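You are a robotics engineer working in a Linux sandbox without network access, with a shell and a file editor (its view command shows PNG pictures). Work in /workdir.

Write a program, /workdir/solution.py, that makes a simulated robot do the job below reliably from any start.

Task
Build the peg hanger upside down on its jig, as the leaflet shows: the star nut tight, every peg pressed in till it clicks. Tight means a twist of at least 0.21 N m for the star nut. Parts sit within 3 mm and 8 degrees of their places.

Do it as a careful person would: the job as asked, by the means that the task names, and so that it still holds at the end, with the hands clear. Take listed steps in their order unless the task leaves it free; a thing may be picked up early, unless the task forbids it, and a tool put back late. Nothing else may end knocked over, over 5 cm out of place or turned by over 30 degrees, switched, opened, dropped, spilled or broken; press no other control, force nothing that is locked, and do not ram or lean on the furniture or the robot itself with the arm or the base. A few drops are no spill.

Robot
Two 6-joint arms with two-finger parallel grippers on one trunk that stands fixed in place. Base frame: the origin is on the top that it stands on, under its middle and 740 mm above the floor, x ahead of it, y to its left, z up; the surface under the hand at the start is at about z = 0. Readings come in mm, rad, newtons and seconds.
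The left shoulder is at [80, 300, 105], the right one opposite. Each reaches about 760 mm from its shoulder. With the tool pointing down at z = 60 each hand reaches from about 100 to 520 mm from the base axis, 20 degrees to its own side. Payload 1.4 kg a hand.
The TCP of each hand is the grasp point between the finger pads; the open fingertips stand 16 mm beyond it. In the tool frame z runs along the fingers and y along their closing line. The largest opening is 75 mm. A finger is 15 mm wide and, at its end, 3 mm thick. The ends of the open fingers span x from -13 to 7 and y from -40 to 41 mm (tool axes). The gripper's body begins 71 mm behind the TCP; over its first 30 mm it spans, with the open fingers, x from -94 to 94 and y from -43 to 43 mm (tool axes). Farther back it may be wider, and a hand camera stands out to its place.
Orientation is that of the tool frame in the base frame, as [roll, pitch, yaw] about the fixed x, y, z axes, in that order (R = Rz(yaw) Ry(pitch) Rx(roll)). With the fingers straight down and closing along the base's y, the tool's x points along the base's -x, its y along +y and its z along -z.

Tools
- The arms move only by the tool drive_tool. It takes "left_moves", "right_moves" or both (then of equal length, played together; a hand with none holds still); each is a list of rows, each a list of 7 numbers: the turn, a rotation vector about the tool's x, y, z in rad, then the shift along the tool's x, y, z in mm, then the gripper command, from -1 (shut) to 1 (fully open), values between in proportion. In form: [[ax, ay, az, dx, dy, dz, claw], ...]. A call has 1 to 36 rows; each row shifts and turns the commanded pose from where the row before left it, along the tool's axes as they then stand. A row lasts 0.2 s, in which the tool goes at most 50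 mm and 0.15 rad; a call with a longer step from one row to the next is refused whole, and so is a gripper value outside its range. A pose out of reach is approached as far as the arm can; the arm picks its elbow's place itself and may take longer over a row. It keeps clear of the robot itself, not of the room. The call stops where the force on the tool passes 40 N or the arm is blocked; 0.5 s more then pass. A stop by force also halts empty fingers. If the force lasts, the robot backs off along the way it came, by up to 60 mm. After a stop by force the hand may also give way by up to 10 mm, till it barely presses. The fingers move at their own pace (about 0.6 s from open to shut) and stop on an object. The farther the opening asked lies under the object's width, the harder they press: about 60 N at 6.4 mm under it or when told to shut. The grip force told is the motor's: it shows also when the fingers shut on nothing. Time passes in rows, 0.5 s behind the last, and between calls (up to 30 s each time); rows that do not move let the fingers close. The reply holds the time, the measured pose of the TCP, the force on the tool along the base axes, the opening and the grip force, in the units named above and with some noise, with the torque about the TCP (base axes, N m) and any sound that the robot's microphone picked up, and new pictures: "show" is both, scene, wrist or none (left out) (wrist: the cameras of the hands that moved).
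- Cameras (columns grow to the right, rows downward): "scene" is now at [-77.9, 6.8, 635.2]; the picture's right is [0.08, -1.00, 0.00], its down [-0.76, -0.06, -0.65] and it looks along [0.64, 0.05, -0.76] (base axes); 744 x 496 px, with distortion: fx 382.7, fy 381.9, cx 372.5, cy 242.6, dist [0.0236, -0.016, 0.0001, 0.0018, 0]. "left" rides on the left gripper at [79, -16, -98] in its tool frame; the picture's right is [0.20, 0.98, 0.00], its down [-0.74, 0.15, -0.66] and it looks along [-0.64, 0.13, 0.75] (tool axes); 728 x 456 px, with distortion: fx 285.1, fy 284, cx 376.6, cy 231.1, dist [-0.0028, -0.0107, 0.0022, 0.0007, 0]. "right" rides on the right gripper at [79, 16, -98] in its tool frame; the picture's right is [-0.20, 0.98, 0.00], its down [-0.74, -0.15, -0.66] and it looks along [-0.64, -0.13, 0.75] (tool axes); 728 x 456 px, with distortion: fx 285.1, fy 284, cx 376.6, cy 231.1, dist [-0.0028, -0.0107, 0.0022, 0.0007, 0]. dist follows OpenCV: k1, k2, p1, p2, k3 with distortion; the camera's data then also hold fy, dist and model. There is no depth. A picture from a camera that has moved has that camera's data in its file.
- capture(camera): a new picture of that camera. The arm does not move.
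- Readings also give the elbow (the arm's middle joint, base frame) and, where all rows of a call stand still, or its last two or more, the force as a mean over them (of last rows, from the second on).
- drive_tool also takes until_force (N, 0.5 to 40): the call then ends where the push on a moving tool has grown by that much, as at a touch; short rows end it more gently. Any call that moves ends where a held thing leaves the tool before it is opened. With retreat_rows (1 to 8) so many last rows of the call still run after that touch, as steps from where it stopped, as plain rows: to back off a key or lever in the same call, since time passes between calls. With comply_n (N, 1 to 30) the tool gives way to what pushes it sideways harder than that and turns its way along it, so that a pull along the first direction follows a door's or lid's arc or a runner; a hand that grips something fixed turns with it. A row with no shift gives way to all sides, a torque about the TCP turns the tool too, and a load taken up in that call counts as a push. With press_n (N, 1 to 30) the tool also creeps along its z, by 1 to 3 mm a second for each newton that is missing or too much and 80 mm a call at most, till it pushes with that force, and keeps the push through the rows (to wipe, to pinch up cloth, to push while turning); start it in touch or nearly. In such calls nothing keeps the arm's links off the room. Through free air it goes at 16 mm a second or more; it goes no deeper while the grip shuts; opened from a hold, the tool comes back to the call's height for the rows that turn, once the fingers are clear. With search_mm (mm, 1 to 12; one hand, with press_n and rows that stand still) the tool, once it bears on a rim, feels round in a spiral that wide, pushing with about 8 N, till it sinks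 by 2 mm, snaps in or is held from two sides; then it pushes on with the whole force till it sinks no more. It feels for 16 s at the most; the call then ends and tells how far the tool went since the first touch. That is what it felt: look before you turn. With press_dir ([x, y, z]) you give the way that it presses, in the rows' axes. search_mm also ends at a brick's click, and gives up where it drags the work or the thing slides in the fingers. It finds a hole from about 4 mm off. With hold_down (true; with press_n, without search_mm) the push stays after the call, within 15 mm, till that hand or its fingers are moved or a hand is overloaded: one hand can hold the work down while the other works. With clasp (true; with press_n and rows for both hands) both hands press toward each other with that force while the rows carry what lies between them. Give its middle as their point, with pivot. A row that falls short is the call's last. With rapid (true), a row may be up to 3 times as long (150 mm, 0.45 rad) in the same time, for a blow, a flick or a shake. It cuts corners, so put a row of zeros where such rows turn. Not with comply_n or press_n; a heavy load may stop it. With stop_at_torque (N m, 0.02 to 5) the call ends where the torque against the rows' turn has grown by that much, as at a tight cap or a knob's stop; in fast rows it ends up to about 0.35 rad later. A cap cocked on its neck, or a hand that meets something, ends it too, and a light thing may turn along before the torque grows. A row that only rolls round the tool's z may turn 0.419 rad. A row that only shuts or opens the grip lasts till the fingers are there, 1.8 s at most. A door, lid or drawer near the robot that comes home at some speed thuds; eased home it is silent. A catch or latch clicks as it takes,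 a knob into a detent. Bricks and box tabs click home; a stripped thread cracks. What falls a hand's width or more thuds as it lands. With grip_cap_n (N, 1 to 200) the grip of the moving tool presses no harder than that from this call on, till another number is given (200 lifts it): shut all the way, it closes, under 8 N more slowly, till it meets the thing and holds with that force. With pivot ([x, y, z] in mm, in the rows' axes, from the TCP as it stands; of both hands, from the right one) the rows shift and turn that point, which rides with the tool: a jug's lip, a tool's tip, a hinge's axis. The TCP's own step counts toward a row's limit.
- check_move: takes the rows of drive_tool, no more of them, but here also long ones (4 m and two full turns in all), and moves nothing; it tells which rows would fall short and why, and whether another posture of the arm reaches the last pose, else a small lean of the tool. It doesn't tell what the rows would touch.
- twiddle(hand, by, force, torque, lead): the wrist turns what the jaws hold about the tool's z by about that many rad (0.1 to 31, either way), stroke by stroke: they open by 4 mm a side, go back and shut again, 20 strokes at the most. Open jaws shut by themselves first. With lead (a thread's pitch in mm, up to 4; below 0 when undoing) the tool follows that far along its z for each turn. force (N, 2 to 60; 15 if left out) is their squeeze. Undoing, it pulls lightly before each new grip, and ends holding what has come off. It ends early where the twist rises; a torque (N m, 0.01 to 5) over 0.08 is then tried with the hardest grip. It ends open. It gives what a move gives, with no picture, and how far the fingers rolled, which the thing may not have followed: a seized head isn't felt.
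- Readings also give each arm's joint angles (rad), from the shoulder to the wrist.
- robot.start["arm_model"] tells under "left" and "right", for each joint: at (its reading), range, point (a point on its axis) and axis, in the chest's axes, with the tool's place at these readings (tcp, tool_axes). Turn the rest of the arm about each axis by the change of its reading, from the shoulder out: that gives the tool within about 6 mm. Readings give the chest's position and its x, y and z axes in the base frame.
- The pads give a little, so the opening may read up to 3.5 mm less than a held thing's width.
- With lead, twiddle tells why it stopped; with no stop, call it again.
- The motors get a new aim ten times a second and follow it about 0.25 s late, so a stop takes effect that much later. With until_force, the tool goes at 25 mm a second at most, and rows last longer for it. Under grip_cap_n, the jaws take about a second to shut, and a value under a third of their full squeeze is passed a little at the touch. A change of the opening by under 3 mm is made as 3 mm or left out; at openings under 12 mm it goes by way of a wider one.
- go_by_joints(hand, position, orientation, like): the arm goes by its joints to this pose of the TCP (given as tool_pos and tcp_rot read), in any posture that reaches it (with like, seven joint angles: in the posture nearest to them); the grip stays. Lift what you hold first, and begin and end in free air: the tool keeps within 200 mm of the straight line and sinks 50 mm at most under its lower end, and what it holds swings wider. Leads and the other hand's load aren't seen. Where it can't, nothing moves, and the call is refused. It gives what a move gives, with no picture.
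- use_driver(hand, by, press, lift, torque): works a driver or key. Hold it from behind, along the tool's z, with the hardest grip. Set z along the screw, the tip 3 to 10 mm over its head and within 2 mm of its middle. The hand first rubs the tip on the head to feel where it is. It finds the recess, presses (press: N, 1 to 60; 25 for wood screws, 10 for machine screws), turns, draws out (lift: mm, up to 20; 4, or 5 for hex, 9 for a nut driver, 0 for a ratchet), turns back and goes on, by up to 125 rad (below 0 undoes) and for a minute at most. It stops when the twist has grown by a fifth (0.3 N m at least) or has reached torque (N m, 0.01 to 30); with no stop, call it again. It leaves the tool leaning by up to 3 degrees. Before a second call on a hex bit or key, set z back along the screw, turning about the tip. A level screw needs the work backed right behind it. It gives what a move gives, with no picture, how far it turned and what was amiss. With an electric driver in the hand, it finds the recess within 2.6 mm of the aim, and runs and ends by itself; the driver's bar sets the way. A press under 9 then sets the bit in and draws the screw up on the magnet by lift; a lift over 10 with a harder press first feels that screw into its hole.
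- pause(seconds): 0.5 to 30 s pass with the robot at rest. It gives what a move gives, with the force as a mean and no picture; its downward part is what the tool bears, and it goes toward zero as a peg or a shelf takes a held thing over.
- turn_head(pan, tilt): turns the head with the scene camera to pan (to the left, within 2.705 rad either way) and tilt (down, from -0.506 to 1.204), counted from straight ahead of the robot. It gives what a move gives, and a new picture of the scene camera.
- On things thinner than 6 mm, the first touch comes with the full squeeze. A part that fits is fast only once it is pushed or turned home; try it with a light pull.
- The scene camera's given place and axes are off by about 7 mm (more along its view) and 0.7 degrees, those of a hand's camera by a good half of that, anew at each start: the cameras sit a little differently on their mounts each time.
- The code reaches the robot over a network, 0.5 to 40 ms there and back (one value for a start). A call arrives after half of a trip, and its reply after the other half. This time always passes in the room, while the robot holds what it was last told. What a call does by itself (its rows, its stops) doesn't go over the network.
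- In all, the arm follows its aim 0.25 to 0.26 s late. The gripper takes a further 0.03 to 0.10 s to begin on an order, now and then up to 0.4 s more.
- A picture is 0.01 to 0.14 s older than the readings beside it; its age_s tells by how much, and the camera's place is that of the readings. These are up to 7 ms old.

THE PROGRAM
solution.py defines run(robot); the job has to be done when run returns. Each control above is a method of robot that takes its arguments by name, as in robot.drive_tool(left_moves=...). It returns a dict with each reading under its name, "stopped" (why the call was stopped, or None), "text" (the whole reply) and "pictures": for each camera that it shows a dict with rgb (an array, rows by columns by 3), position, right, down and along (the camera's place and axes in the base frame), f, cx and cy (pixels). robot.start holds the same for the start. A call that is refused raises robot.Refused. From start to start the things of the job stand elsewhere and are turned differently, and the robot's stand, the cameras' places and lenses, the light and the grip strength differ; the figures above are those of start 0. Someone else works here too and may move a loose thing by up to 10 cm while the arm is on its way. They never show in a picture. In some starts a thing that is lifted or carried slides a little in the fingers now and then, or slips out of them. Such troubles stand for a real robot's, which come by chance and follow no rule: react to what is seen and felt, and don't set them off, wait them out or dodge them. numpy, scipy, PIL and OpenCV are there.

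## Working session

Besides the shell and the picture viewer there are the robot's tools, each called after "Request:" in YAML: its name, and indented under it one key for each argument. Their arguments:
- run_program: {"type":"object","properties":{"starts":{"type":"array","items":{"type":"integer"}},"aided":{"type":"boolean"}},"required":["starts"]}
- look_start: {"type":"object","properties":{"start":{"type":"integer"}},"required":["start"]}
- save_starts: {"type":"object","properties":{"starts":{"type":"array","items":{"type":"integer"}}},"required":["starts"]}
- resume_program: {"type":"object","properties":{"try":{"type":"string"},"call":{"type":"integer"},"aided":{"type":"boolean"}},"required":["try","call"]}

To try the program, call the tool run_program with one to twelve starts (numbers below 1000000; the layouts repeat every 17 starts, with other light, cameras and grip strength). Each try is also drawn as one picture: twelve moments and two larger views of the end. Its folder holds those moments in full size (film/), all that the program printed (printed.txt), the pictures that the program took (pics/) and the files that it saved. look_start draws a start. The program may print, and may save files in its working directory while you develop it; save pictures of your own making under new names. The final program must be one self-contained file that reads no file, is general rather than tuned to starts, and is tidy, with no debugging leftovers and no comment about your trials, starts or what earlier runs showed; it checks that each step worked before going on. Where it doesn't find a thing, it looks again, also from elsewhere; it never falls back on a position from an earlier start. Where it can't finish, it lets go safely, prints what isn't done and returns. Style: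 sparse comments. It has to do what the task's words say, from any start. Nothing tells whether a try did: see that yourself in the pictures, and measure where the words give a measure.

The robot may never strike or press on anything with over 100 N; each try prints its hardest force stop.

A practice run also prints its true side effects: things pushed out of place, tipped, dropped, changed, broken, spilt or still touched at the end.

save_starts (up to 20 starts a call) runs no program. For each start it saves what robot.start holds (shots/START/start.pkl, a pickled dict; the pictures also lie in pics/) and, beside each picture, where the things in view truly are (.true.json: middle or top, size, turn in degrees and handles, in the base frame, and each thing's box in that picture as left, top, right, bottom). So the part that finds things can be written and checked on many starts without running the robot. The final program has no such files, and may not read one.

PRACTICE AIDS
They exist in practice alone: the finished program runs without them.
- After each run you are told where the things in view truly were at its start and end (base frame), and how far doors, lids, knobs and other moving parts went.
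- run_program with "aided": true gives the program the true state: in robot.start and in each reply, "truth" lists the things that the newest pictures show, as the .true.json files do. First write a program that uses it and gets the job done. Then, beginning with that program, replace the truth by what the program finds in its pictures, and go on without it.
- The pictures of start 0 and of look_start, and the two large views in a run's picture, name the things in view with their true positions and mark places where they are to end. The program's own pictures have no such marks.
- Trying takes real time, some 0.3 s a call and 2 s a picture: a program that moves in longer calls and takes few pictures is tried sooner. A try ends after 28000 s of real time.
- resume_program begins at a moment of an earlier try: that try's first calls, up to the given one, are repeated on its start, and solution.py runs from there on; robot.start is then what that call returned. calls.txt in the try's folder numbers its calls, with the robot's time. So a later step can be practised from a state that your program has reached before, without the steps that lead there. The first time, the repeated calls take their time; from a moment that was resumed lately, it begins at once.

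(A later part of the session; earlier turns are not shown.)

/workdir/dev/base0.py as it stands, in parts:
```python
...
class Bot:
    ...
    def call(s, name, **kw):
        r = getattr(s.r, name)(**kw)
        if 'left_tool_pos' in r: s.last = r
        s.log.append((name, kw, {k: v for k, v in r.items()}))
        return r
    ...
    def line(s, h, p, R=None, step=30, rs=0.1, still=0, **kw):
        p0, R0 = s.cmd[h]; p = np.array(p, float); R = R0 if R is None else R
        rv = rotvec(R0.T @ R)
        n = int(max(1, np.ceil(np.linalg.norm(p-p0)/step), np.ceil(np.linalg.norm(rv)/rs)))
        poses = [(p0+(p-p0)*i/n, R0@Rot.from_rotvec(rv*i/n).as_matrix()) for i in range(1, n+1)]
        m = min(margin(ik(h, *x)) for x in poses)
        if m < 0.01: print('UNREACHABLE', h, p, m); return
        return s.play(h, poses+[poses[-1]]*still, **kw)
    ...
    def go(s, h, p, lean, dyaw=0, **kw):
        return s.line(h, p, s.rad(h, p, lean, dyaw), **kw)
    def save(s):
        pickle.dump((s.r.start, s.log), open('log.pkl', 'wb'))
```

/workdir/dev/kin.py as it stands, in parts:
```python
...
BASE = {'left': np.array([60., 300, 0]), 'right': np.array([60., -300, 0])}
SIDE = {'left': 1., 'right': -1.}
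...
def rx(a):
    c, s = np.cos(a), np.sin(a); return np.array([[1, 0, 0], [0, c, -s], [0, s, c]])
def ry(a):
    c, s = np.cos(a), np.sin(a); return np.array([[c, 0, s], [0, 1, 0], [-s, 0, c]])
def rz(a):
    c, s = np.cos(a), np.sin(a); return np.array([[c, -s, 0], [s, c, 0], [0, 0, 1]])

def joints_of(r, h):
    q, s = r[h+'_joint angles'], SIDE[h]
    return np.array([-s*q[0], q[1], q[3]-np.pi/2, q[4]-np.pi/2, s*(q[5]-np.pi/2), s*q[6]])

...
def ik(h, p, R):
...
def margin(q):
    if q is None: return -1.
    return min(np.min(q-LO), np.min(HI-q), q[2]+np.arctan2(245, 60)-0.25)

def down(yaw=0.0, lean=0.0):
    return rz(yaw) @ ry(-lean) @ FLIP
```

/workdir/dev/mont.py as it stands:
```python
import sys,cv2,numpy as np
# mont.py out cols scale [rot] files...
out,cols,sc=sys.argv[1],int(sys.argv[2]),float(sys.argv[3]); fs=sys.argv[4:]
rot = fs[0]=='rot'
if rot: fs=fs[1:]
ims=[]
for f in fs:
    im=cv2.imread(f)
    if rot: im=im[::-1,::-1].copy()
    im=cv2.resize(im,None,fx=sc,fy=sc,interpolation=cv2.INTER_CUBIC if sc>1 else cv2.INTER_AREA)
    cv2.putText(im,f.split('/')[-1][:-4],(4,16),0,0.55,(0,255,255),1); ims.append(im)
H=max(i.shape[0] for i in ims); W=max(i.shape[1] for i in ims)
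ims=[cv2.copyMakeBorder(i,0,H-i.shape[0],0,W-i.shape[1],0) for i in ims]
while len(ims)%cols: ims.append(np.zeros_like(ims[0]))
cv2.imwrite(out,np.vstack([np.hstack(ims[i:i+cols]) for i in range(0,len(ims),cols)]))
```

View /tmp/m.png

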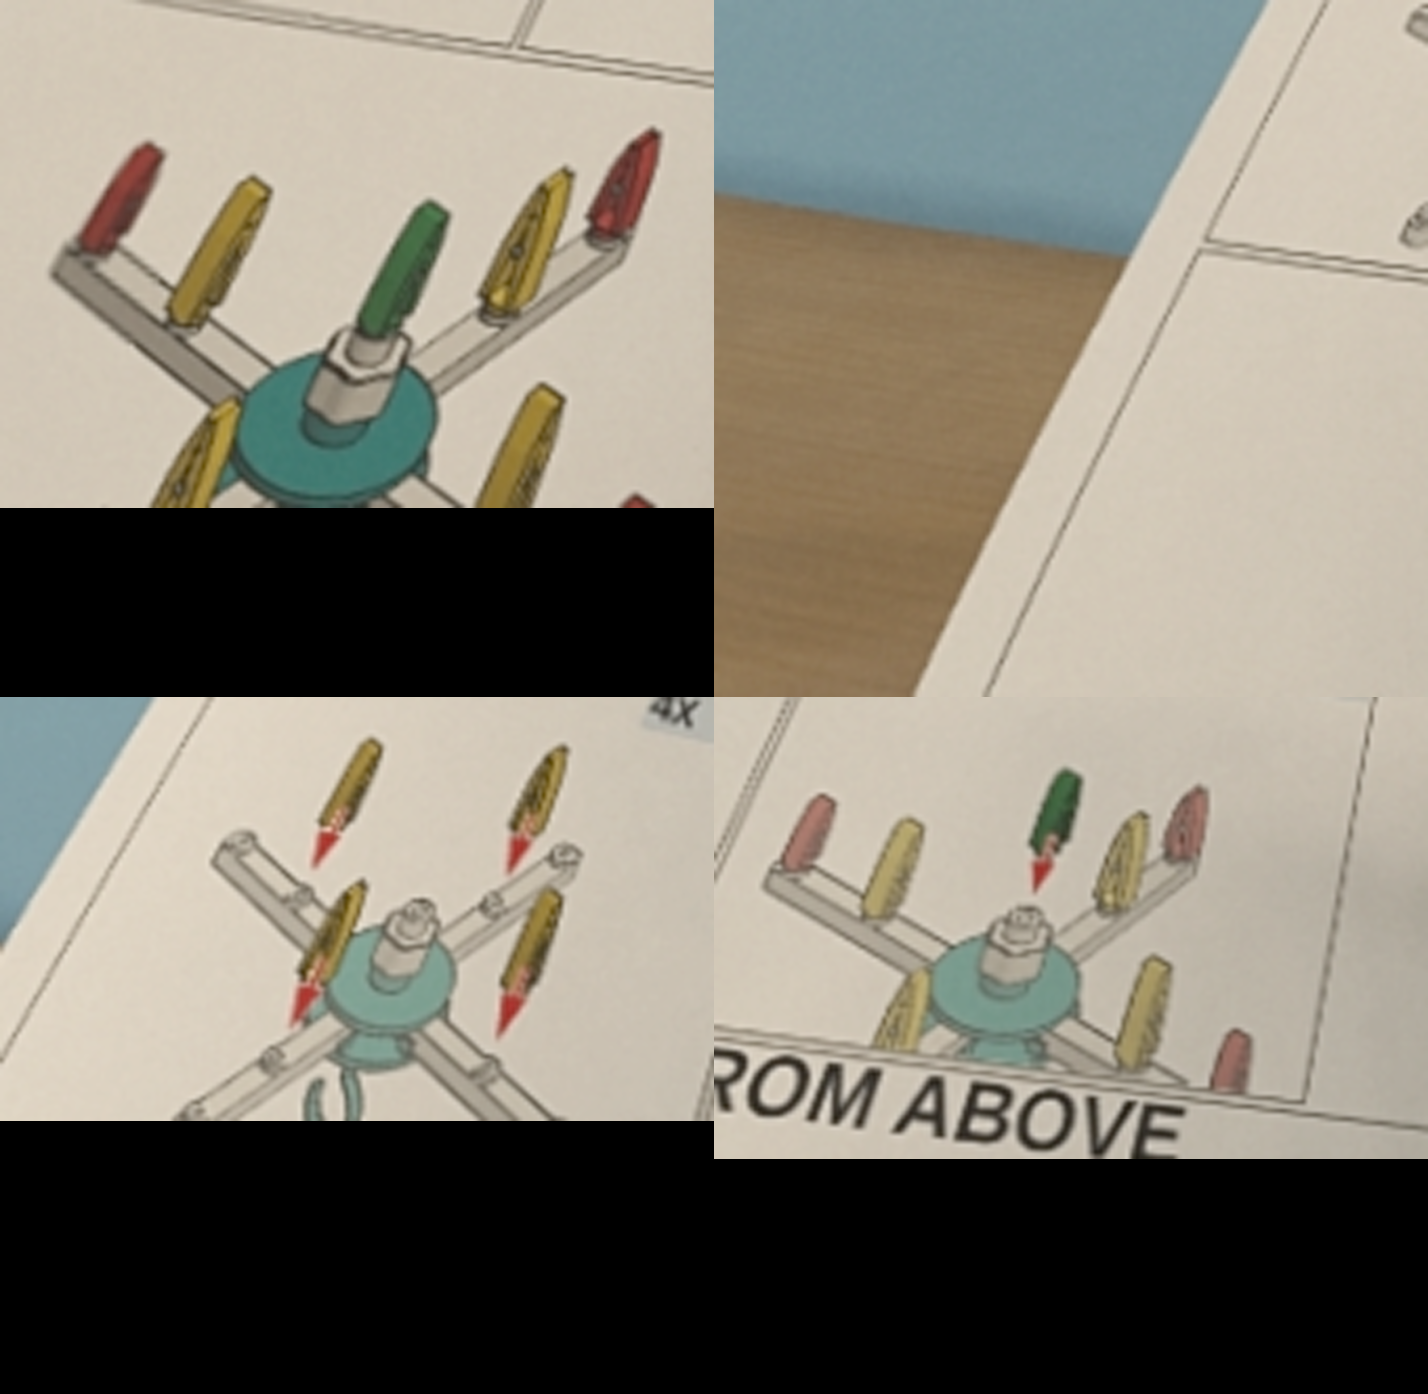

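```bash
cd /workdir; cat >> dev/kin.py <<'EOF'

def jac(h, q):
    R = rz(q[0]); ax = [R[:, 2]]; pt = [BASE[h]]
    p = BASE[h] + R @ [20, 0, 105]
    for i, d in ((1, [0, 0, 264]), (2, [245, 0, 60]), (3, [0, 0, -74])):
        ax.append(R[:, 1]); pt.append(p); R = R @ ry(q[i]); p = p + R @ d
    ax.append(R[:, 0]); pt.append(p); R = R @ rx(q[4])
    ax.append(R[:, 2]); pt.append(p); R = R @ rz(q[5])
    p = p + R @ [-44, 0, -166.3]
    ax = np.array(ax)
    return np.vstack([np.cross(ax, p-np.array(pt)).T, ax.T])
EOF
cat > /tmp/t.py <<'EOF'
import sys; sys.path.insert(0,'dev')
from kin import *
import pickle,cv2
st, log = pickle.load(open('runs/004_start0/log.pkl','rb'))
def pose_of(r, h): return np.array(r[h+'_tool_pos'], float), Rot.from_euler('xyz', r[h+'_tcp_rot']).as_matrix()
cmd={h:pose_of(st,h) for h in ('left','right')}
D=[];T=[]
for n,kw,r in log:
    for h in cmd:
        if h+'_moves' in kw:
            p,R=cmd[h]
            for row in kw[h+'_moves']:
                p=p+R@row[3:6]; R=R@Rot.from_rotvec(row[:3]).as_matrix()
            cmd[h]=(p,R); q=joints_of(r,h); J=jac(h,q)
            w=np.r_[np.array(r.get(h+'_mean force',r[h+'_force']))/1000,r[h+'_moment']]
            if h+'_mean force' in r: D.append(q-ik(h,p,R)); T.append(J.T@w)
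D=np.array(D);T=np.array(T)
for j in range(6):
    A=np.c_[D[:,j],np.ones(len(D))]; x=np.linalg.lstsq(A,T[:,j],rcond=None)[0]
    print(j,x.round(3),np.std(T[:,j]-A@x).round(3), np.std(T[:,j]).round(3))
print((D[20:24]*1000).round(),T[20:24].round(2))
for i in range(17):
    s=pickle.load(open(f'shots/{i}/start.pkl','rb')); P=s['pictures']['scene']
    hsv=cv2.cvtColor(P['rgb'],cv2.COLOR_RGB2HSV)
    m=((abs(hsv[...,0].astype(int)-90)<8)&(hsv[...,1]>120)).astype(np.uint8)
    n,l,stt,c=cv2.connectedComponentsWithStats(m); k=1+np.argmax(stt[1:,4])
    d=P['right']*(c[k,0]-P['cx'])/P['f']+P['down']*(c[k,1]-P['cy'])/P['fy']+P['along']
    x=P['position']+d*(100-P['position'][2])/d[2]
    import json
    th=json.load(open(f'shots/{i}/pics/000_scene.true.json'))['things']
    pg=np.array([t['centre'] for t in th if t['name'].endswith('peg')])
    rl=np.hypot(*(pg-BASE['left'])[:,:2].T); rr=np.hypot(*(pg-BASE['right'])[:,:2].T)
    print(i,x.round(),'rL',np.hypot(*(x-BASE['left'])[:2]).round(),'rR',np.hypot(*(x-BASE['right'])[:2]).round(),'pegs L',rl.min().round(),rl.max().round(),'R',rr.min().round(),rr.max().round())
EOF
python3 /tmp/t.py
```

```text
0 [35.175  0.066] 0.253 0.267
1 [-9.174 -0.019] 0.778 0.782
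2 [120.853  -0.29 ] 0.944 1.517
3 [7.072 0.076] 1.001 1.009
4 [-1.447  0.035] 0.121 0.121
5 [ 8.313 -0.014] 0.068 0.083
[[ -2.   6.  -8.   6.   2.   2.]
 [ -1.  -7.  -2.   5.  -0.   2.]
 [  1. -29. -28. -93.  23. -24.]
 [  3.   6.  -7.   1.  -3.  -3.]] [[-0.11 -0.46 -1.38 -0.92 -0.06  0.05]
 [ 0.03 -0.5  -0.55 -0.17 -0.   -0.01]
 [ 0.15 -2.33 -2.78 -1.42  0.15 -0.21]
 [ 0.23 -0.33 -1.05 -0.58  0.19 -0.1 ]]
0 [316.  52. 100.] rL 357.0 rR 436.0 pegs L 499.0 631.0 R 105.0 239.0
1 [313.  52. 100.] rL 354.0 rR 433.0 pegs L 503.0 647.0 R 160.0 301.0
2 [317. 137. 100.] rL 305.0 rR 507.0 pegs L 387.0 533.0 R 160.0 294.0
3 [ 316. -241.  100.] rL 598.0 rR 263.0 pegs L 810.0 923.0 R 263.0 408.0
4 [306.  61. 100.] rL 343.0 rR 437.0 pegs L 527.0 633.0 R 113.0 224.0
5 [307. -58. 100.] rL 435.0 rR 346.0 pegs L 611.0 722.0 R 175.0 310.0
6 [312.  50. 100.] rL 355.0 rR 431.0 pegs L 487.0 608.0 R 194.0 313.0
7 [311. -50. 100.] rL 430.0 rR 354.0 pegs L 585.0 732.0 R 192.0 324.0
8 [320.  44. 100.] rL 365.0 rR 431.0 pegs L 542.0 684.0 R 114.0 242.0
9 [310. 145. 100.] rL 294.0 rR 510.0 pegs L 388.0 534.0 R 178.0 298.0
10 [321.  49. 100.] rL 362.0 rR 436.0 pegs L 527.0 674.0 R 117.0 259.0
11 [309.  46. 100.] rL 356.0 rR 427.0 pegs L 533.0 678.0 R 97.0 245.0
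12 [307. -47. 100.] rL 426.0 rR 354.0 pegs L 572.0 711.0 R 212.0 324.0
13 [316.  48. 100.] rL 359.0 rR 431.0 pegs L 576.0 723.0 R 186.0 322.0
14 [320.  49. 100.] rL 362.0 rR 435.0 pegs L 412.0 551.0 R 139.0 286.0
15 [320.  91. 100.] rL 333.0 rR 470.0 pegs L 319.0 461.0 R 196.0 323.0
16 [397. 163. 100.] rL 364.0 rR 572.0 pegs L 252.0 395.0 R 318.0 427.0
```

```bash
cd /workdir; cat dev/kin.py dev/base0.py > solution.py; cat >> solution.py <<'EOF'

def look(b, h, tgt, heading, lean, dist, ang=22, via=None):
    # tgt seen `ang` degrees off the tool z, `dist` from the camera
    d = np.array(tgt)-BASE[h]
    R = down(np.arctan2(d[1], d[0])+np.radians(heading), np.radians(lean))
    cam = np.array([79, -16*SIDE[h], -98])
    a = np.radians(ang)
    p = np.array(tgt) - R@(cam + dist*np.array([-np.sin(a), 0.1*SIDE[h], np.cos(a)]))
    if margin(ik(h, p, R)) < 0.03: print('skip', heading, lean, dist, p); return
    print('tip z', (p+R@[0,0,16])[2].round(), 'cam z', (p+R@cam)[2].round())
    b.line(h, p, R, show='wrist', still=1, rs=0.14)

def run(robot):
    b = Bot(robot); W=dict(show='wrist', still=1)
    try:
        t0=time.time()
        b.go('left', [390, 296, 230], 35)
        b.go('right', [390, -296, 230], 35)
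        for g in (1,0.5,0,-0.4,-0.7,-1,1):
            b.call('drive_tool', left_moves=[[0,0,0,0,0,0,g]]*3, right_moves=[[0,0,0,0,0,0,g]]*3, show='wrist')
        b.go('left', [330, 80, 220], 25)
        hub=[320,50,100]
        for hd,ln,ds in [(0,25,200),(0,14,175),(0,35,200),(35,20,185),(70,20,185),(100,15,190),(70,30,220),(35,25,220),(0,28,230),(-35,20,185),(-70,20,185),(-100,15,190),(-70,30,220),(-35,25,220),(0,25,200),(0,14,175)]:
            look(b,'left',hub,hd,ln,ds)
        for t in ([410,140,100],[410,-40,100],[230,-40,100],[230,140,100]):
            look(b,'left',t,0,28,190)
        b.go('left', [280, 300, 200], 25)
        for t,hd,ln,ds in [([332,318,10],0,0,220),([332,318,10],0,0,150),([332,318,10],50,5,150),([332,318,10],100,10,150),([332,318,10],-70,10,150),([323,397,10],0,5,150),([323,397,10],-80,5,150),([323,397,10],80,5,150),([459,315,10],0,10,150),([459,315,10],0,30,150),([459,315,10],-60,10,150)]:
            look(b,'left',t,hd,ln,ds)
        b.go('left', [300, 400, 200], 25)
        b.go('right', [320, 0, 220], 30)
        for hd,ln,ds in [(0,25,200),(0,18,175),(35,22,185),(70,25,185),(35,30,220),(-35,22,185),(-70,25,185),(-35,30,220),(0,25,200)]:
            look(b,'right',hub,hd,ln,ds)
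        b.go('right', [380, -200, 180], 25)
        for t,hd,ln,ds in [([405,-138,20],0,5,200),([405,-138,20],-50,5,150),([405,-138,20],-80,25,150),([405,-138,20],-90,0,150),([405,-138,20],-50,5,220)]:
            look(b,'right',t,hd,ln,ds)
        b.go('right', [300, -240, 160], 15)
        for t,hd,ln,ds in [([219,-241,40],0,0,210),([219,-241,40],0,15,210),([219,-241,40],50,10,210),([219,-241,40],-50,10,210),([219,-241,40],-100,10,210),([269,-295,40],-90,20,190),([269,-295,40],0,20,190),([273,-191,40],-30,20,190),([273,-191,40],60,20,190)]:
            look(b,'right',t,hd,ln,ds)
        b.go('right', [300, -240, 200], 25)
        b.line('left', [380,120,250], down(-0.3,0.7))
        b.line('right', [330,-130,230], down(1.2,1.1), show='both', still=1)
        b.line('left', [380,120,250], down(0.6,0.7))
        b.call('capture', camera='right')
        b.line('left', [380,120,250], down(-1.4,0.7))
        b.call('capture', camera='right')
        print('real', time.time()-t0)
    finally:
        b.save()
EOF
cat > /tmp/dry.py <<'EOF'
import pickle,sys,numpy as np
src=open('solution.py').read(); g={}; exec(src,g)
class R:
    start=pickle.load(open('shots/0/start.pkl','rb'))
    def __init__(s): s.c={h:g['pose_of'](s.start,h) for h in ('left','right')}
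    def __getattr__(s,n):
        def f(**kw):
            r=dict(s.start)
            for h in s.c:
                p,Rm=s.c[h]
                for row in kw.get(h+'_moves',[]):
                    p=p+Rm@row[3:6]; Rm=Rm@g['Rot'].from_rotvec(row[:3]).as_matrix()
                s.c[h]=(p,Rm); r[h+'_tool_pos']=p; r[h+'_tcp_rot']=g['Rot'].from_matrix(Rm).as_euler('xyz')
            return r
        return f
g['Bot'].save=lambda s:None
g['run'](R())
EOF
python3 /tmp/dry.py | cut -c1-52 | paste - - | cut -c1-110
```

```text
1 left t 0.0 cmd [390. 296. 230.] err [ 0.  0. -0.] 	2 right t 0.0 cmd [ 390. -296.  230.] err [0. 0. 0.]
10 left t 0.0 cmd [330.  80. 220.] err [ 0.  0. -0.]	tip z 166.0 cam z 236.0
11 left t 0.0 cmd [293.3  70.2 181. ] err [ 0.  0. -	tip z 150.0 cam z 242.0
12 left t 0.0 cmd [317.2  50.7 165.6] err [ 0.  0. -	tip z 161.0 cam z 209.0
13 left t 0.0 cmd [283.5  79.6 174. ] err [ 0.  0. -	tip z 157.0 cam z 237.0
14 left t 0.0 cmd [303.8  50.  172.4] err [ 0.  0. -	tip z 157.0 cam z 237.0
15 left t 0.0 cmd [306.7  40.7 172.4] err [ 0.  0. -	skip 100 15 190 [315.42699991  37.80661651 177.52672
skip 70 30 220 [272.41046765  19.97948228 190.075035	tip z 180.0 cam z 250.0
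16 left t 0.0 cmd [271.8  51.5 194.6] err [ 0.  0. -	tip z 184.0 cam z 248.0
17 left t 0.0 cmd [271.6  86.8 198.4] err [ 0.  0. -	tip z 157.0 cam z 237.0
18 left t 0.0 cmd [314.5  65.3 172.4] err [ 0.  0. -	tip z 157.0 cam z 237.0
19 left t 0.0 cmd [324.2  65.7 172.4] err [ 0.  0. -	skip -100 15 190 [328.46759721  59.89397434 177.5267
skip -70 30 220 [337.15887998 103.58701253 190.07503	tip z 180.0 cam z 250.0
20 left t 0.0 cmd [304.9  95.8 194.6] err [ 0.  0. -	tip z 166.0 cam z 236.0
21 left t 0.0 cmd [293.3  70.2 181. ] err [ 0. -0. -	tip z 150.0 cam z 242.0
22 left t 0.0 cmd [317.2  50.7 165.6] err [ 0. -0. -	tip z 159.0 cam z 222.0
23 left t 0.0 cmd [381.7 149.7 172.7] err [ 0.  0. -	tip z 159.0 cam z 222.0
24 left t 0.0 cmd [386.5 -21.4 172.7] err [ 0. -0. -	tip z 159.0 cam z 222.0
25 left t 0.0 cmd [214.  -14.7 172.7] err [-0. -0. -	tip z 159.0 cam z 222.0
26 left t 0.0 cmd [206.3 158.2 172.7] err [-0. -0.  	27 left t 0.0 cmd [280. 300. 200.] err [-0.  0.  0.]
tip z 100.0 cam z 214.0	28 left t 0.0 cmd [329.  311.8 116. ] err [-0.  0.  
tip z 35.0 cam z 149.0	29 left t 0.0 cmd [354.7 320.5  51.1] err [-0.  0.  
tip z 37.0 cam z 144.0	30 left t 0.0 cmd [342.5 334.   52.9] err [-0.  0.  
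tip z 39.0 cam z 137.0	31 left t 0.0 cmd [327.4 332.6  54.4] err [-0.  0.  
tip z 39.0 cam z 137.0	32 left t 0.0 cmd [339.1 304.4  54.4] err [-0.  0.  
tip z 37.0 cam z 144.0	33 left t 0.0 cmd [340.6 404.6  52.9] err [-0.  0.  
tip z 37.0 cam z 144.0	34 left t 0.0 cmd [333.5 381.   52.9] err [-0.  0.  
tip z 37.0 cam z 144.0	35 left t 0.0 cmd [318.6 415.7  52.9] err [-0.  0.  
tip z 39.0 cam z 137.0	36 left t 0.0 cmd [474.3 316.6  54.4] err [-0.  0.  
tip z 43.0 cam z 102.0	37 left t 0.0 cmd [458.2 316.   57. ] err [-0.  0.  
tip z 39.0 cam z 137.0	38 left t 0.0 cmd [468.  302.6  54.4] err [-0.  0.  
39 left t 0.0 cmd [300. 400. 200.] err [-0.  0. -0.]	40 right t 0.0 cmd [320.   0. 220.] err [0. 0. 0.] d
tip z 166.0 cam z 236.0	41 right t 0.0 cmd [297.   25.7 181. ] err [0. 0. 0.
tip z 150.0 cam z 234.0	42 right t 0.0 cmd [314.6  45.2 165.3] err [0. 0. 0.
tip z 157.0 cam z 233.0	43 right t 0.0 cmd [317.   31.5 171.8] err [0. 0. 0.
skip 70 25 185 [330.17816804  30.01751413 170.738376	tip z 176.0 cam z 235.0
44 right t 0.0 cmd [312.4  -5.8 190.1] err [0. 0. 0.	tip z 157.0 cam z 233.0
45 right t 0.0 cmd [301.6  46.5 171.8] err [0. 0. 0.	skip -70 25 185 [299.3585766   58.76507196 170.73837
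tip z 176.0 cam z 235.0	46 right t 0.0 cmd [265.   38.  190.1] err [ 0.  0. 
tip z 166.0 cam z 236.0	47 right t 0.0 cmd [297.   25.7 181. ] err [ 0.  0. 
48 right t 0.0 cmd [ 380. -200.  180.] err [ 0.  0. 	tip z 92.0 cam z 198.0
49 right t 0.0 cmd [ 400.1 -135.9  107.5] err [0. 0.	tip z 47.0 cam z 154.0
50 right t 0.0 cmd [ 421.9 -147.    62.9] err [0. 0.	tip z 52.0 cam z 122.0
51 right t 0.0 cmd [ 406.1 -141.3   66.9] err [0. 0.	tip z 45.0 cam z 159.0
52 right t 0.0 cmd [ 413.8 -159.1   61.1] err [0. 0.	tip z 109.0 cam z 216.0
53 right t 0.0 cmd [ 396.1 -127.2  125.3] err [0. 0.	54 right t 0.0 cmd [ 300. -240.  160.] err [ 0.  0. 
tip z 121.0 cam z 235.0	55 right t 0.0 cmd [ 217.6 -236.2  136.7] err [-0.  
tip z 118.0 cam z 208.0	56 right t 0.0 cmd [ 194.1 -244.9  133.5] err [-0.  
tip z 120.0 cam z 218.0	57 right t 0.0 cmd [ 208.8 -254.8  135.3] err [-0.  
tip z 120.0 cam z 218.0	58 right t 0.0 cmd [ 207.2 -228.5  135.3] err [-0.  
tip z 120.0 cam z 218.0	59 right t 0.0 cmd [ 221.  -223.9  135.3] err [-0.  
tip z 101.0 cam z 181.0	60 right t 0.0 cmd [ 271.5 -275.6  116.1] err [-0.  
tip z 101.0 cam z 181.0	61 right t 0.0 cmd [ 249.6 -292.5  116.1] err [-0.  
tip z 101.0 cam z 181.0	62 right t 0.0 cmd [ 253.8 -187.   116.1] err [-0.  
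tip z 101.0 cam z 181.0	63 right t 0.0 cmd [ 269.  -210.2  116.1] err [-0.  
64 right t 0.0 cmd [ 300. -240.  200.] err [-0.  0. 	65 left t 0.0 cmd [380. 120. 250.] err [-0.  0. -0.]
66 right t 0.0 cmd [ 330. -130.  230.] err [-0. -0. 	UNREACHABLE left [380. 120. 250.] -0.086971409041822
68 left t 0.0 cmd [380. 120. 250.] err [-0.  0. -0.]	real 0.05873584747314453
```

Request:
run_program:
  starts: [0]

```text
start 0: the program ran to its end; ended at 136 s after 69 calls; force stops 0; side effects: none; picture: runs/005_start0/film.png
truly, at the start (base frame, mm): hanger arm middle [262.0, 235.0, 9.0], turned 8.0 degrees; hanger arm middle [332.0, 318.0, 9.0], turned 25.0 degrees; hanger arm middle [323.0, 397.0, 9.0], turned -178.0 degrees; hanger arm middle [254.0, 465.0, 9.0], turned -10.0 degrees; lock disc middle [459.0, 315.0, 9.0], turned -89.0 degrees; large yellow peg middle [167.0, -239.0, 43.0], turned -92.0 degrees; small red peg middle [169.0, -187.0, 34.0], turned -92.0 degrees; large yellow peg middle [221.0, -189.0, 43.0], turned -92.0 degrees; small red peg middle [165.0, -290.0, 34.0], turned -92.0 degrees; large yellow peg middle [273.0, -191.0, 43.0], turned -92.0 degrees; small red peg middle [219.0, -241.0, 34.0], turned -92.0 degrees; large yellow peg middle [269.0, -295.0, 43.0], turned -92.0 degrees; small red peg middle [271.0, -243.0, 34.0], turned -92.0 degrees; star nut middle [405.0, -138.0, 17.0], turned -66.0 degrees; green peg middle [217.0, -293.0, 39.0], turned -92.0 degrees; peg stand middle [219.0, -241.0, 8.0], turned -92.0 degrees
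truly, at the end (base frame, mm): hanger arm middle [262.0, 235.0, 9.0], turned 8.0 degrees; hanger arm middle [332.0, 318.0, 9.0], turned 25.0 degrees; hanger arm middle [323.0, 397.0, 9.0], turned -178.0 degrees; hanger arm middle [254.0, 465.0, 9.0], turned -10.0 degrees; lock disc middle [459.0, 315.0, 9.0], turned -89.0 degrees; large yellow peg middle [167.0, -239.0, 43.0], turned -92.0 degrees; small red peg middle [169.0, -187.0, 34.0], turned -92.0 degrees; large yellow peg middle [221.0, -189.0, 43.0], turned -92.0 degrees; small red peg middle [165.0, -290.0, 34.0], turned -92.0 degrees; large yellow peg middle [273.0, -191.0, 43.0], turned -92.0 degrees; small red peg middle [219.0, -241.0, 34.0], turned -92.0 degrees; large yellow peg middle [269.0, -295.0, 43.0], turned -92.0 degrees; small red peg middle [271.0, -243.0, 34.0], turned -92.0 degrees; star nut middle [405.0, -138.0, 17.0], turned -66.0 degrees; green peg middle [217.0, -293.0, 39.0], turned -92.0 degrees; hanger hub middle [320.0, 50.0, 72.0], turned -45.0 degrees
 z 154.0
50 right t 97.1 cmd [ 421.9 -147.    62.9] err [-1.5  0.8  2.5] dq [ 2. -8.  3.  3.  3.  2.] F [7.2, 3.1, 1.5] None 
tip z 52.0 cam z 122.0
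51 right t 98.9 cmd [ 406.1 -141.3   66.9] err [-0.4 -1.  -0.8] dq [-4.  0.  2.  0.  4.  3.] F [2.3, 1.1, 0.1] None 
tip z 45.0 cam z 159.0
52 right t 100.4 cmd [ 413.8 -159.1   61.1] err [-0.7 -0.8  1.3] dq [-0. -5.  2.  3. -3. -4.] F [-2.4, -0.9, -1.0] None 
tip z 109.0 cam z 216.0
53 right t 102.4 cmd [ 396.1 -127.2  125.3] err [-0.2 -2.2  0.6] dq [-6. -3.  3.  3.  3. -4.] F [2.8, 2.7, 2.3] None 
54 right t 104.3 cmd [ 300. -240.  160.] err [0.3 0.2 0. ] dq [ 1.  3. -3.  1. -2. -6.] F [4.0, 3.6, 4.0] None 
tip z 121.0 cam z 235.0
55 right t 105.7 cmd [ 217.6 -236.2  136.7] err [ 1.7 -0.4  0.6] dq [-3.  6. -7.  1. -2.  5.] F [2.4, -0.2, 0.7] None 
tip z 118.0 cam z 208.0
56 right t 106.8 cmd [ 194.1 -244.9  133.5] err [0.  0.6 0.9] dq [-0.  4. -6.  4.  5.  4.] F [1.3, -0.6, 0.2] None 
tip z 120.0 cam z 218.0
57 right t 109.0 cmd [ 208.8 -254.8  135.3] err [-1.4 -1.3 -0.4] dq [-1. -9.  6.  1. -3.  0.] F [-0.3, -0.5, -1.5] None 
tip z 120.0 cam z 218.0
58 right t 112.3 cmd [ 207.2 -228.5  135.3] err [-0.5 -0.7  0.4] dq [-6. -1. -1.  2.  4.  9.] F [-1.7, -1.8, -1.6] None 
tip z 120.0 cam z 218.0
59 right t 114.7 cmd [ 221.  -223.9  135.3] err [-1.4 -0.8 -0.1] dq [-1. -1.  1.  5. -1.  5.] F [0.1, -1.1, 3.1] None 
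tip z 101.0 cam z 181.0
60 right t 116.0 cmd [ 271.5 -275.6  116.1] err [-3.  -0.   0.1] dq [-1. -5.  3.  8.  4.  3.] F [-1.2, 0.7, -1.3] None 
tip z 101.0 cam z 181.0
61 right t 119.2 cmd [ 249.6 -292.5  116.1] err [-0.5 -0.8  0.9] dq [-1. -2. -3.  4. -4. -0.] F [0.8, 1.0, 0.7] None 
tip z 101.0 cam z 181.0
62 right t 120.7 cmd [ 253.8 -187.   116.1] err [-2.5 -1.9 -0.7] dq [-3. -8.  8.  4.  4.  7.] F [-0.3, -1.9, -0.9] None 
tip z 101.0 cam z 181.0
63 right t 123.8 cmd [ 269.  -210.2  116.1] err [-0.8 -2.  -0.5] dq [-5. -7.  8. -1. -2.  6.] F [-1.0, -0.2, -1.3] None 
64 right t 127.0 cmd [ 300. -240.  200.] err [-0.6  0.7 -0.3] dq [-0. -2.  2. -0.  7.  7.] F [-1.4, 0.2, -2.1] None 
65 left t 129.5 cmd [380. 120. 250.] err [-1.9  1.9 -1.9] dq [ 1. -9. 15. -3.  2.  5.] F [-4.7, 3.2, -6.1] None 
66 right t 132.7 cmd [ 330. -130.  230.] err [-1.8 -1.9 -0.3] dq [-1. -5. -2. 16. -8.  4.] F [2.4, 0.1, 3.2] None 
UNREACHABLE left [380. 120. 250.] -0.08697140904182217
68 left t 135.6 cmd [380. 120. 250.] err [-1.   0.1 -0.4] dq [ -3. -10.  14. -10.   6.   2.] F [-8.6, -0.2, -7.9] None 
real 117.00192642211914
```

```bash
cd /workdir; tail -3 runs/005_start0/printed.txt | cut -c1-150; grep -c "" runs/005_start0/printed.txt;  grep -v "None $" runs/005_start0/printed.txt | grep -v ^tip | cut -c1-150; ls runs/005_start0/pics/*.png | sed 's/.*\///' | tr '\n' ' '
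```

```text
UNREACHABLE left [380. 120. 250.] -0.08697140904182217
68 left t 135.6 cmd [380. 120. 250.] err [-1.   0.1 -0.4] dq [ -3. -10.  14. -10.   6.   2.] F [-8.6, -0.2, -7.9] None 
real 117.00192642211914
116
skip 100 15 190 [315.42699991  37.80661651 177.5267205 ]
skip 70 30 220 [272.41046765  19.97948228 190.075035  ]
skip -100 15 190 [328.46759721  59.89397434 177.5267205 ]
skip -70 30 220 [337.15887998 103.58701253 190.075035  ]
skip 70 25 185 [330.17816804  30.01751413 170.73837616]
skip -70 25 185 [299.3585766   58.76507196 170.73837616]
UNREACHABLE left [380. 120. 250.] -0.08697140904182217
real 117.00192642211914
000_left.png 000_right.png 000_scene.png 003_left.png 003_right.png 005_left.png 005_right.png 006_left.png 006_right.png 007_left.png 007_right.png 008_left.png 008_right.png 010_left.png 010_right.png 011_left.png 011_right.png 014_left.png 015_left.png 016_left.png 017_left.png 019_left.png 020_left.png 021_left.png 023_left.png 024_left.png 025_left.png 027_left.png 028_left.png 029_left.png 030_left.png 032_left.png 033_left.png 036_left.png 037_left.png 038_left.png 040_left.png 041_left.png 043_left.png 044_left.png 046_left.png 047_left.png 049_left.png 050_left.png 054_right.png 055_right.png 057_right.png 058_right.png 059_right.png 061_right.png 062_right.png 065_right.png 066_right.png 067_right.png 069_right.png 070_right.png 073_right.png 074_right.png 075_right.png 076_right.png 078_right.png 079_right.png 080_right.png 082_right.png 083_right.png 087_right.png 087_scene.png 088_right.png 090_right.png 
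```

```bash
cd /workdir; P=runs/005_start0/pics; python3 dev/mont.py /tmp/m.png 2 1 rot $P/0{03,07,10}_left.png $P/0{87,90}_right.png $P/010_right.png
```

```text
(no output)
```

View /tmp/m.png

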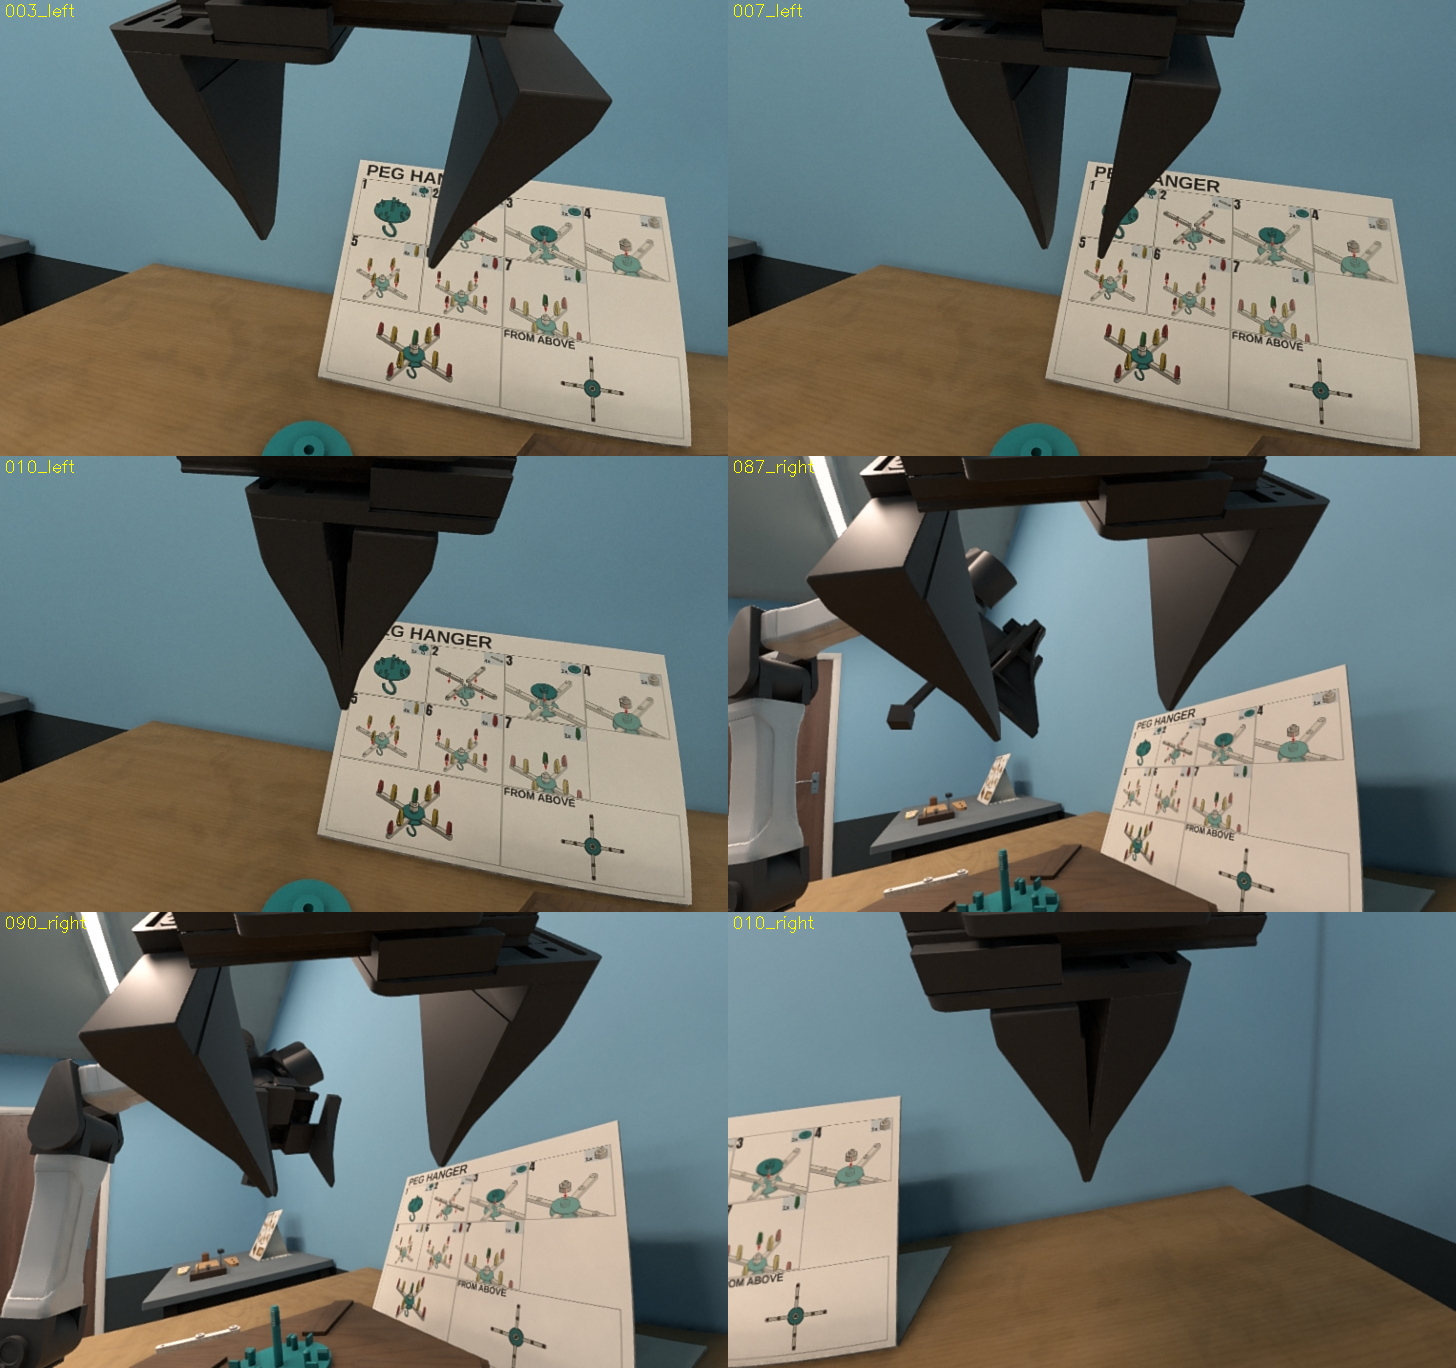

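```bash
cd /workdir; cat > dev/util.py <<'EOF'
import sys; sys.path.insert(0,'/workdir/dev')
import pickle, cv2, numpy as np
from kin import *
np.set_printoptions(suppress=True, linewidth=170, precision=3)
def pose_of(r, h): return np.array(r[h+'_tool_pos'], float), Rot.from_euler('xyz', r[h+'_tcp_rot']).as_matrix()
def load(run):
    st, log = pickle.load(open(f'/workdir/runs/{run}/log.pkl','rb'))
    return st, log
def ray(P,u,v,rot=True):
    H,W=P['rgb'].shape[:2]
    if rot: u,v=W-1-u,H-1-v
    K=np.array([[P['f'],0,P['cx']],[0,P['fy'],P['cy']],[0,0,1]])
    x=cv2.undistortPoints(np.array([[[u,v]]],float),K,np.array(P['dist'],float))[0,0]
    d=np.array(P['right'])*x[0]+np.array(P['down'])*x[1]+P['along']
    return np.array(P['position']),d/np.linalg.norm(d)
def tri(rays):
    A=sum(np.eye(3)-np.outer(d,d) for o,d in rays); b=sum((np.eye(3)-np.outer(d,d))@o for o,d in rays)
    return np.linalg.solve(A,b)
EOF
cat > /tmp/t.py <<'EOF'
exec(open('dev/util.py').read())
st,log=load('005_start0')
R_={0:log[2][2],1:log[5][2],2:log[7][2]}
for k,r in R_.items(): print(r['left_finger_gap'], r['right_finger_gap'], r['left_grasp_force'])
for h in ('left','right'):
  for r in (st,log[2][2]):
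    p,R=pose_of(r,h); P=r['pictures'][h]
    print(h,R.T@(P['position']-p),R.T@P['right'],R.T@P['down'],R.T@P['along'])
s=pickle.load(open('shots/7/start.pkl','rb')); p,R=pose_of(s,'left'); P=s['pictures']['left'];print(R.T@(P['position']-p),R.T@P['right'],R.T@P['down'],R.T@P['along'],P['cx'],P['dist'])
def T(sign,obs):
    rays=[]
    for k,uv in obs.items():
        r=R_[k]; p,R=pose_of(r,'left'); o,d=ray(r['pictures']['left'],*uv)
        rays.append((R.T@(o-p)-[0,sign*r['left_finger_gap']/2,0],R.T@d))
    return tri(rays).round(1)
print('tip',T(1,{0:(264,239),1:(318,248),2:(342,253)}))
print('top outer',T(1,{0:(110,29),1:(198,31),2:(246,33)}))
print('knee',T(1,{0:(148,98),1:(220,93),2:(262,97)}))
print('inner back top',T(1,{0:(285,65),1:(339,68)}))
print('inner back tip',T(1,{0:(273,222),1:(325,230)}))
print('tip',T(-1,{0:(432,268),1:(373,258),2:(346,253)}))
print('outer',T(-1,{0:(612,100),1:(493,89),2:(438,82)}))
print('knee',T(-1,{0:(593,130),1:(485,112),2:(432,115)}))
print('inner',T(-1,{0:(520,90),1:(405,79),2:(354,74)}))
EOF
python3 /tmp/t.py; P=runs/005_start0/pics; python3 dev/mont.py /tmp/m.png 2 1 rot $P/0{15,20,24,29,30,33}_left.png
```

```text
75.0 75.0 0.1
22.9 22.9 0.1
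0.0 0.0 46.3
left [ 78.589 -15.522 -97.981] [0.203 0.979 0.001] [-0.737  0.153 -0.658] [-0.644  0.133  0.753]
left [ 78.688 -15.73  -98.029] [0.203 0.979 0.   ] [-0.737  0.153 -0.658] [-0.644  0.134  0.753]
right [ 79.759  15.735 -98.941] [-0.203  0.979  0.   ] [-0.738 -0.152 -0.657] [-0.644 -0.134  0.754]
right [ 79.164  15.801 -99.02 ] [-0.203  0.979  0.   ] [-0.738 -0.153 -0.657] [-0.644 -0.133  0.753]
[ 78.396 -15.606 -98.358] [ 0.203  0.979 -0.001] [-0.738  0.152 -0.657] [-0.643  0.134  0.754] 376.6 [-0.003 -0.011  0.002  0.001  0.   ]
tip [6.1 3.2 7.4]
top outer [  8.4  24.1 -77.3]
knee [  6.3  25.2 -60.2]
inner back top [-57.1   6.4 -46.5]
inner back tip [-3.8  2.3  5.9]
tip [7.3 0.9 5.8]
outer [  7.6 -22.1 -69.7]
knee [  7.7 -22.3 -62.8]
inner [  8.5  -2.2 -70.4]
```

View /tmp/m.png

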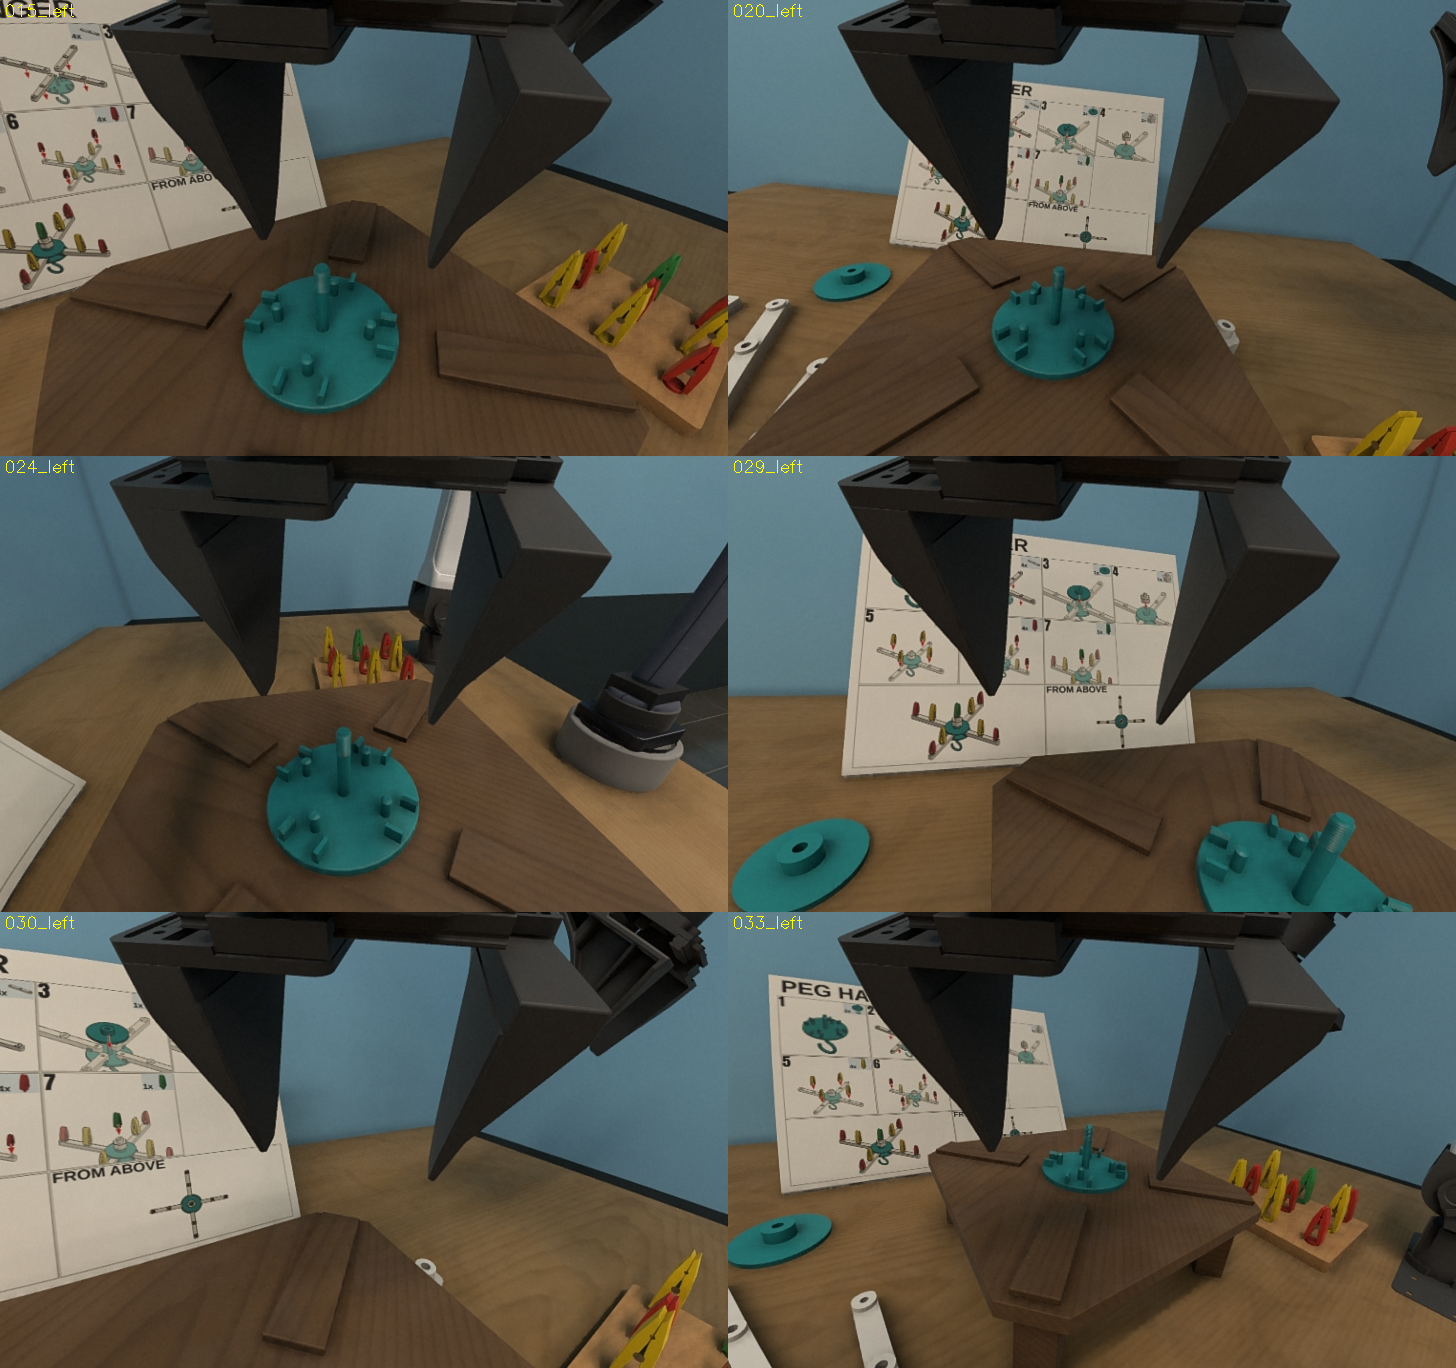

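```bash
cd /workdir; P=runs/005_start0/pics; python3 dev/mont.py /tmp/a.png 4 0.5 rot $P/0{37,38,40,41,46,47,49,50}_left.png $P/0{67,69,70,74,75,76,78,79,80,82,83,65}_right.png
```

```text
(no output)
```

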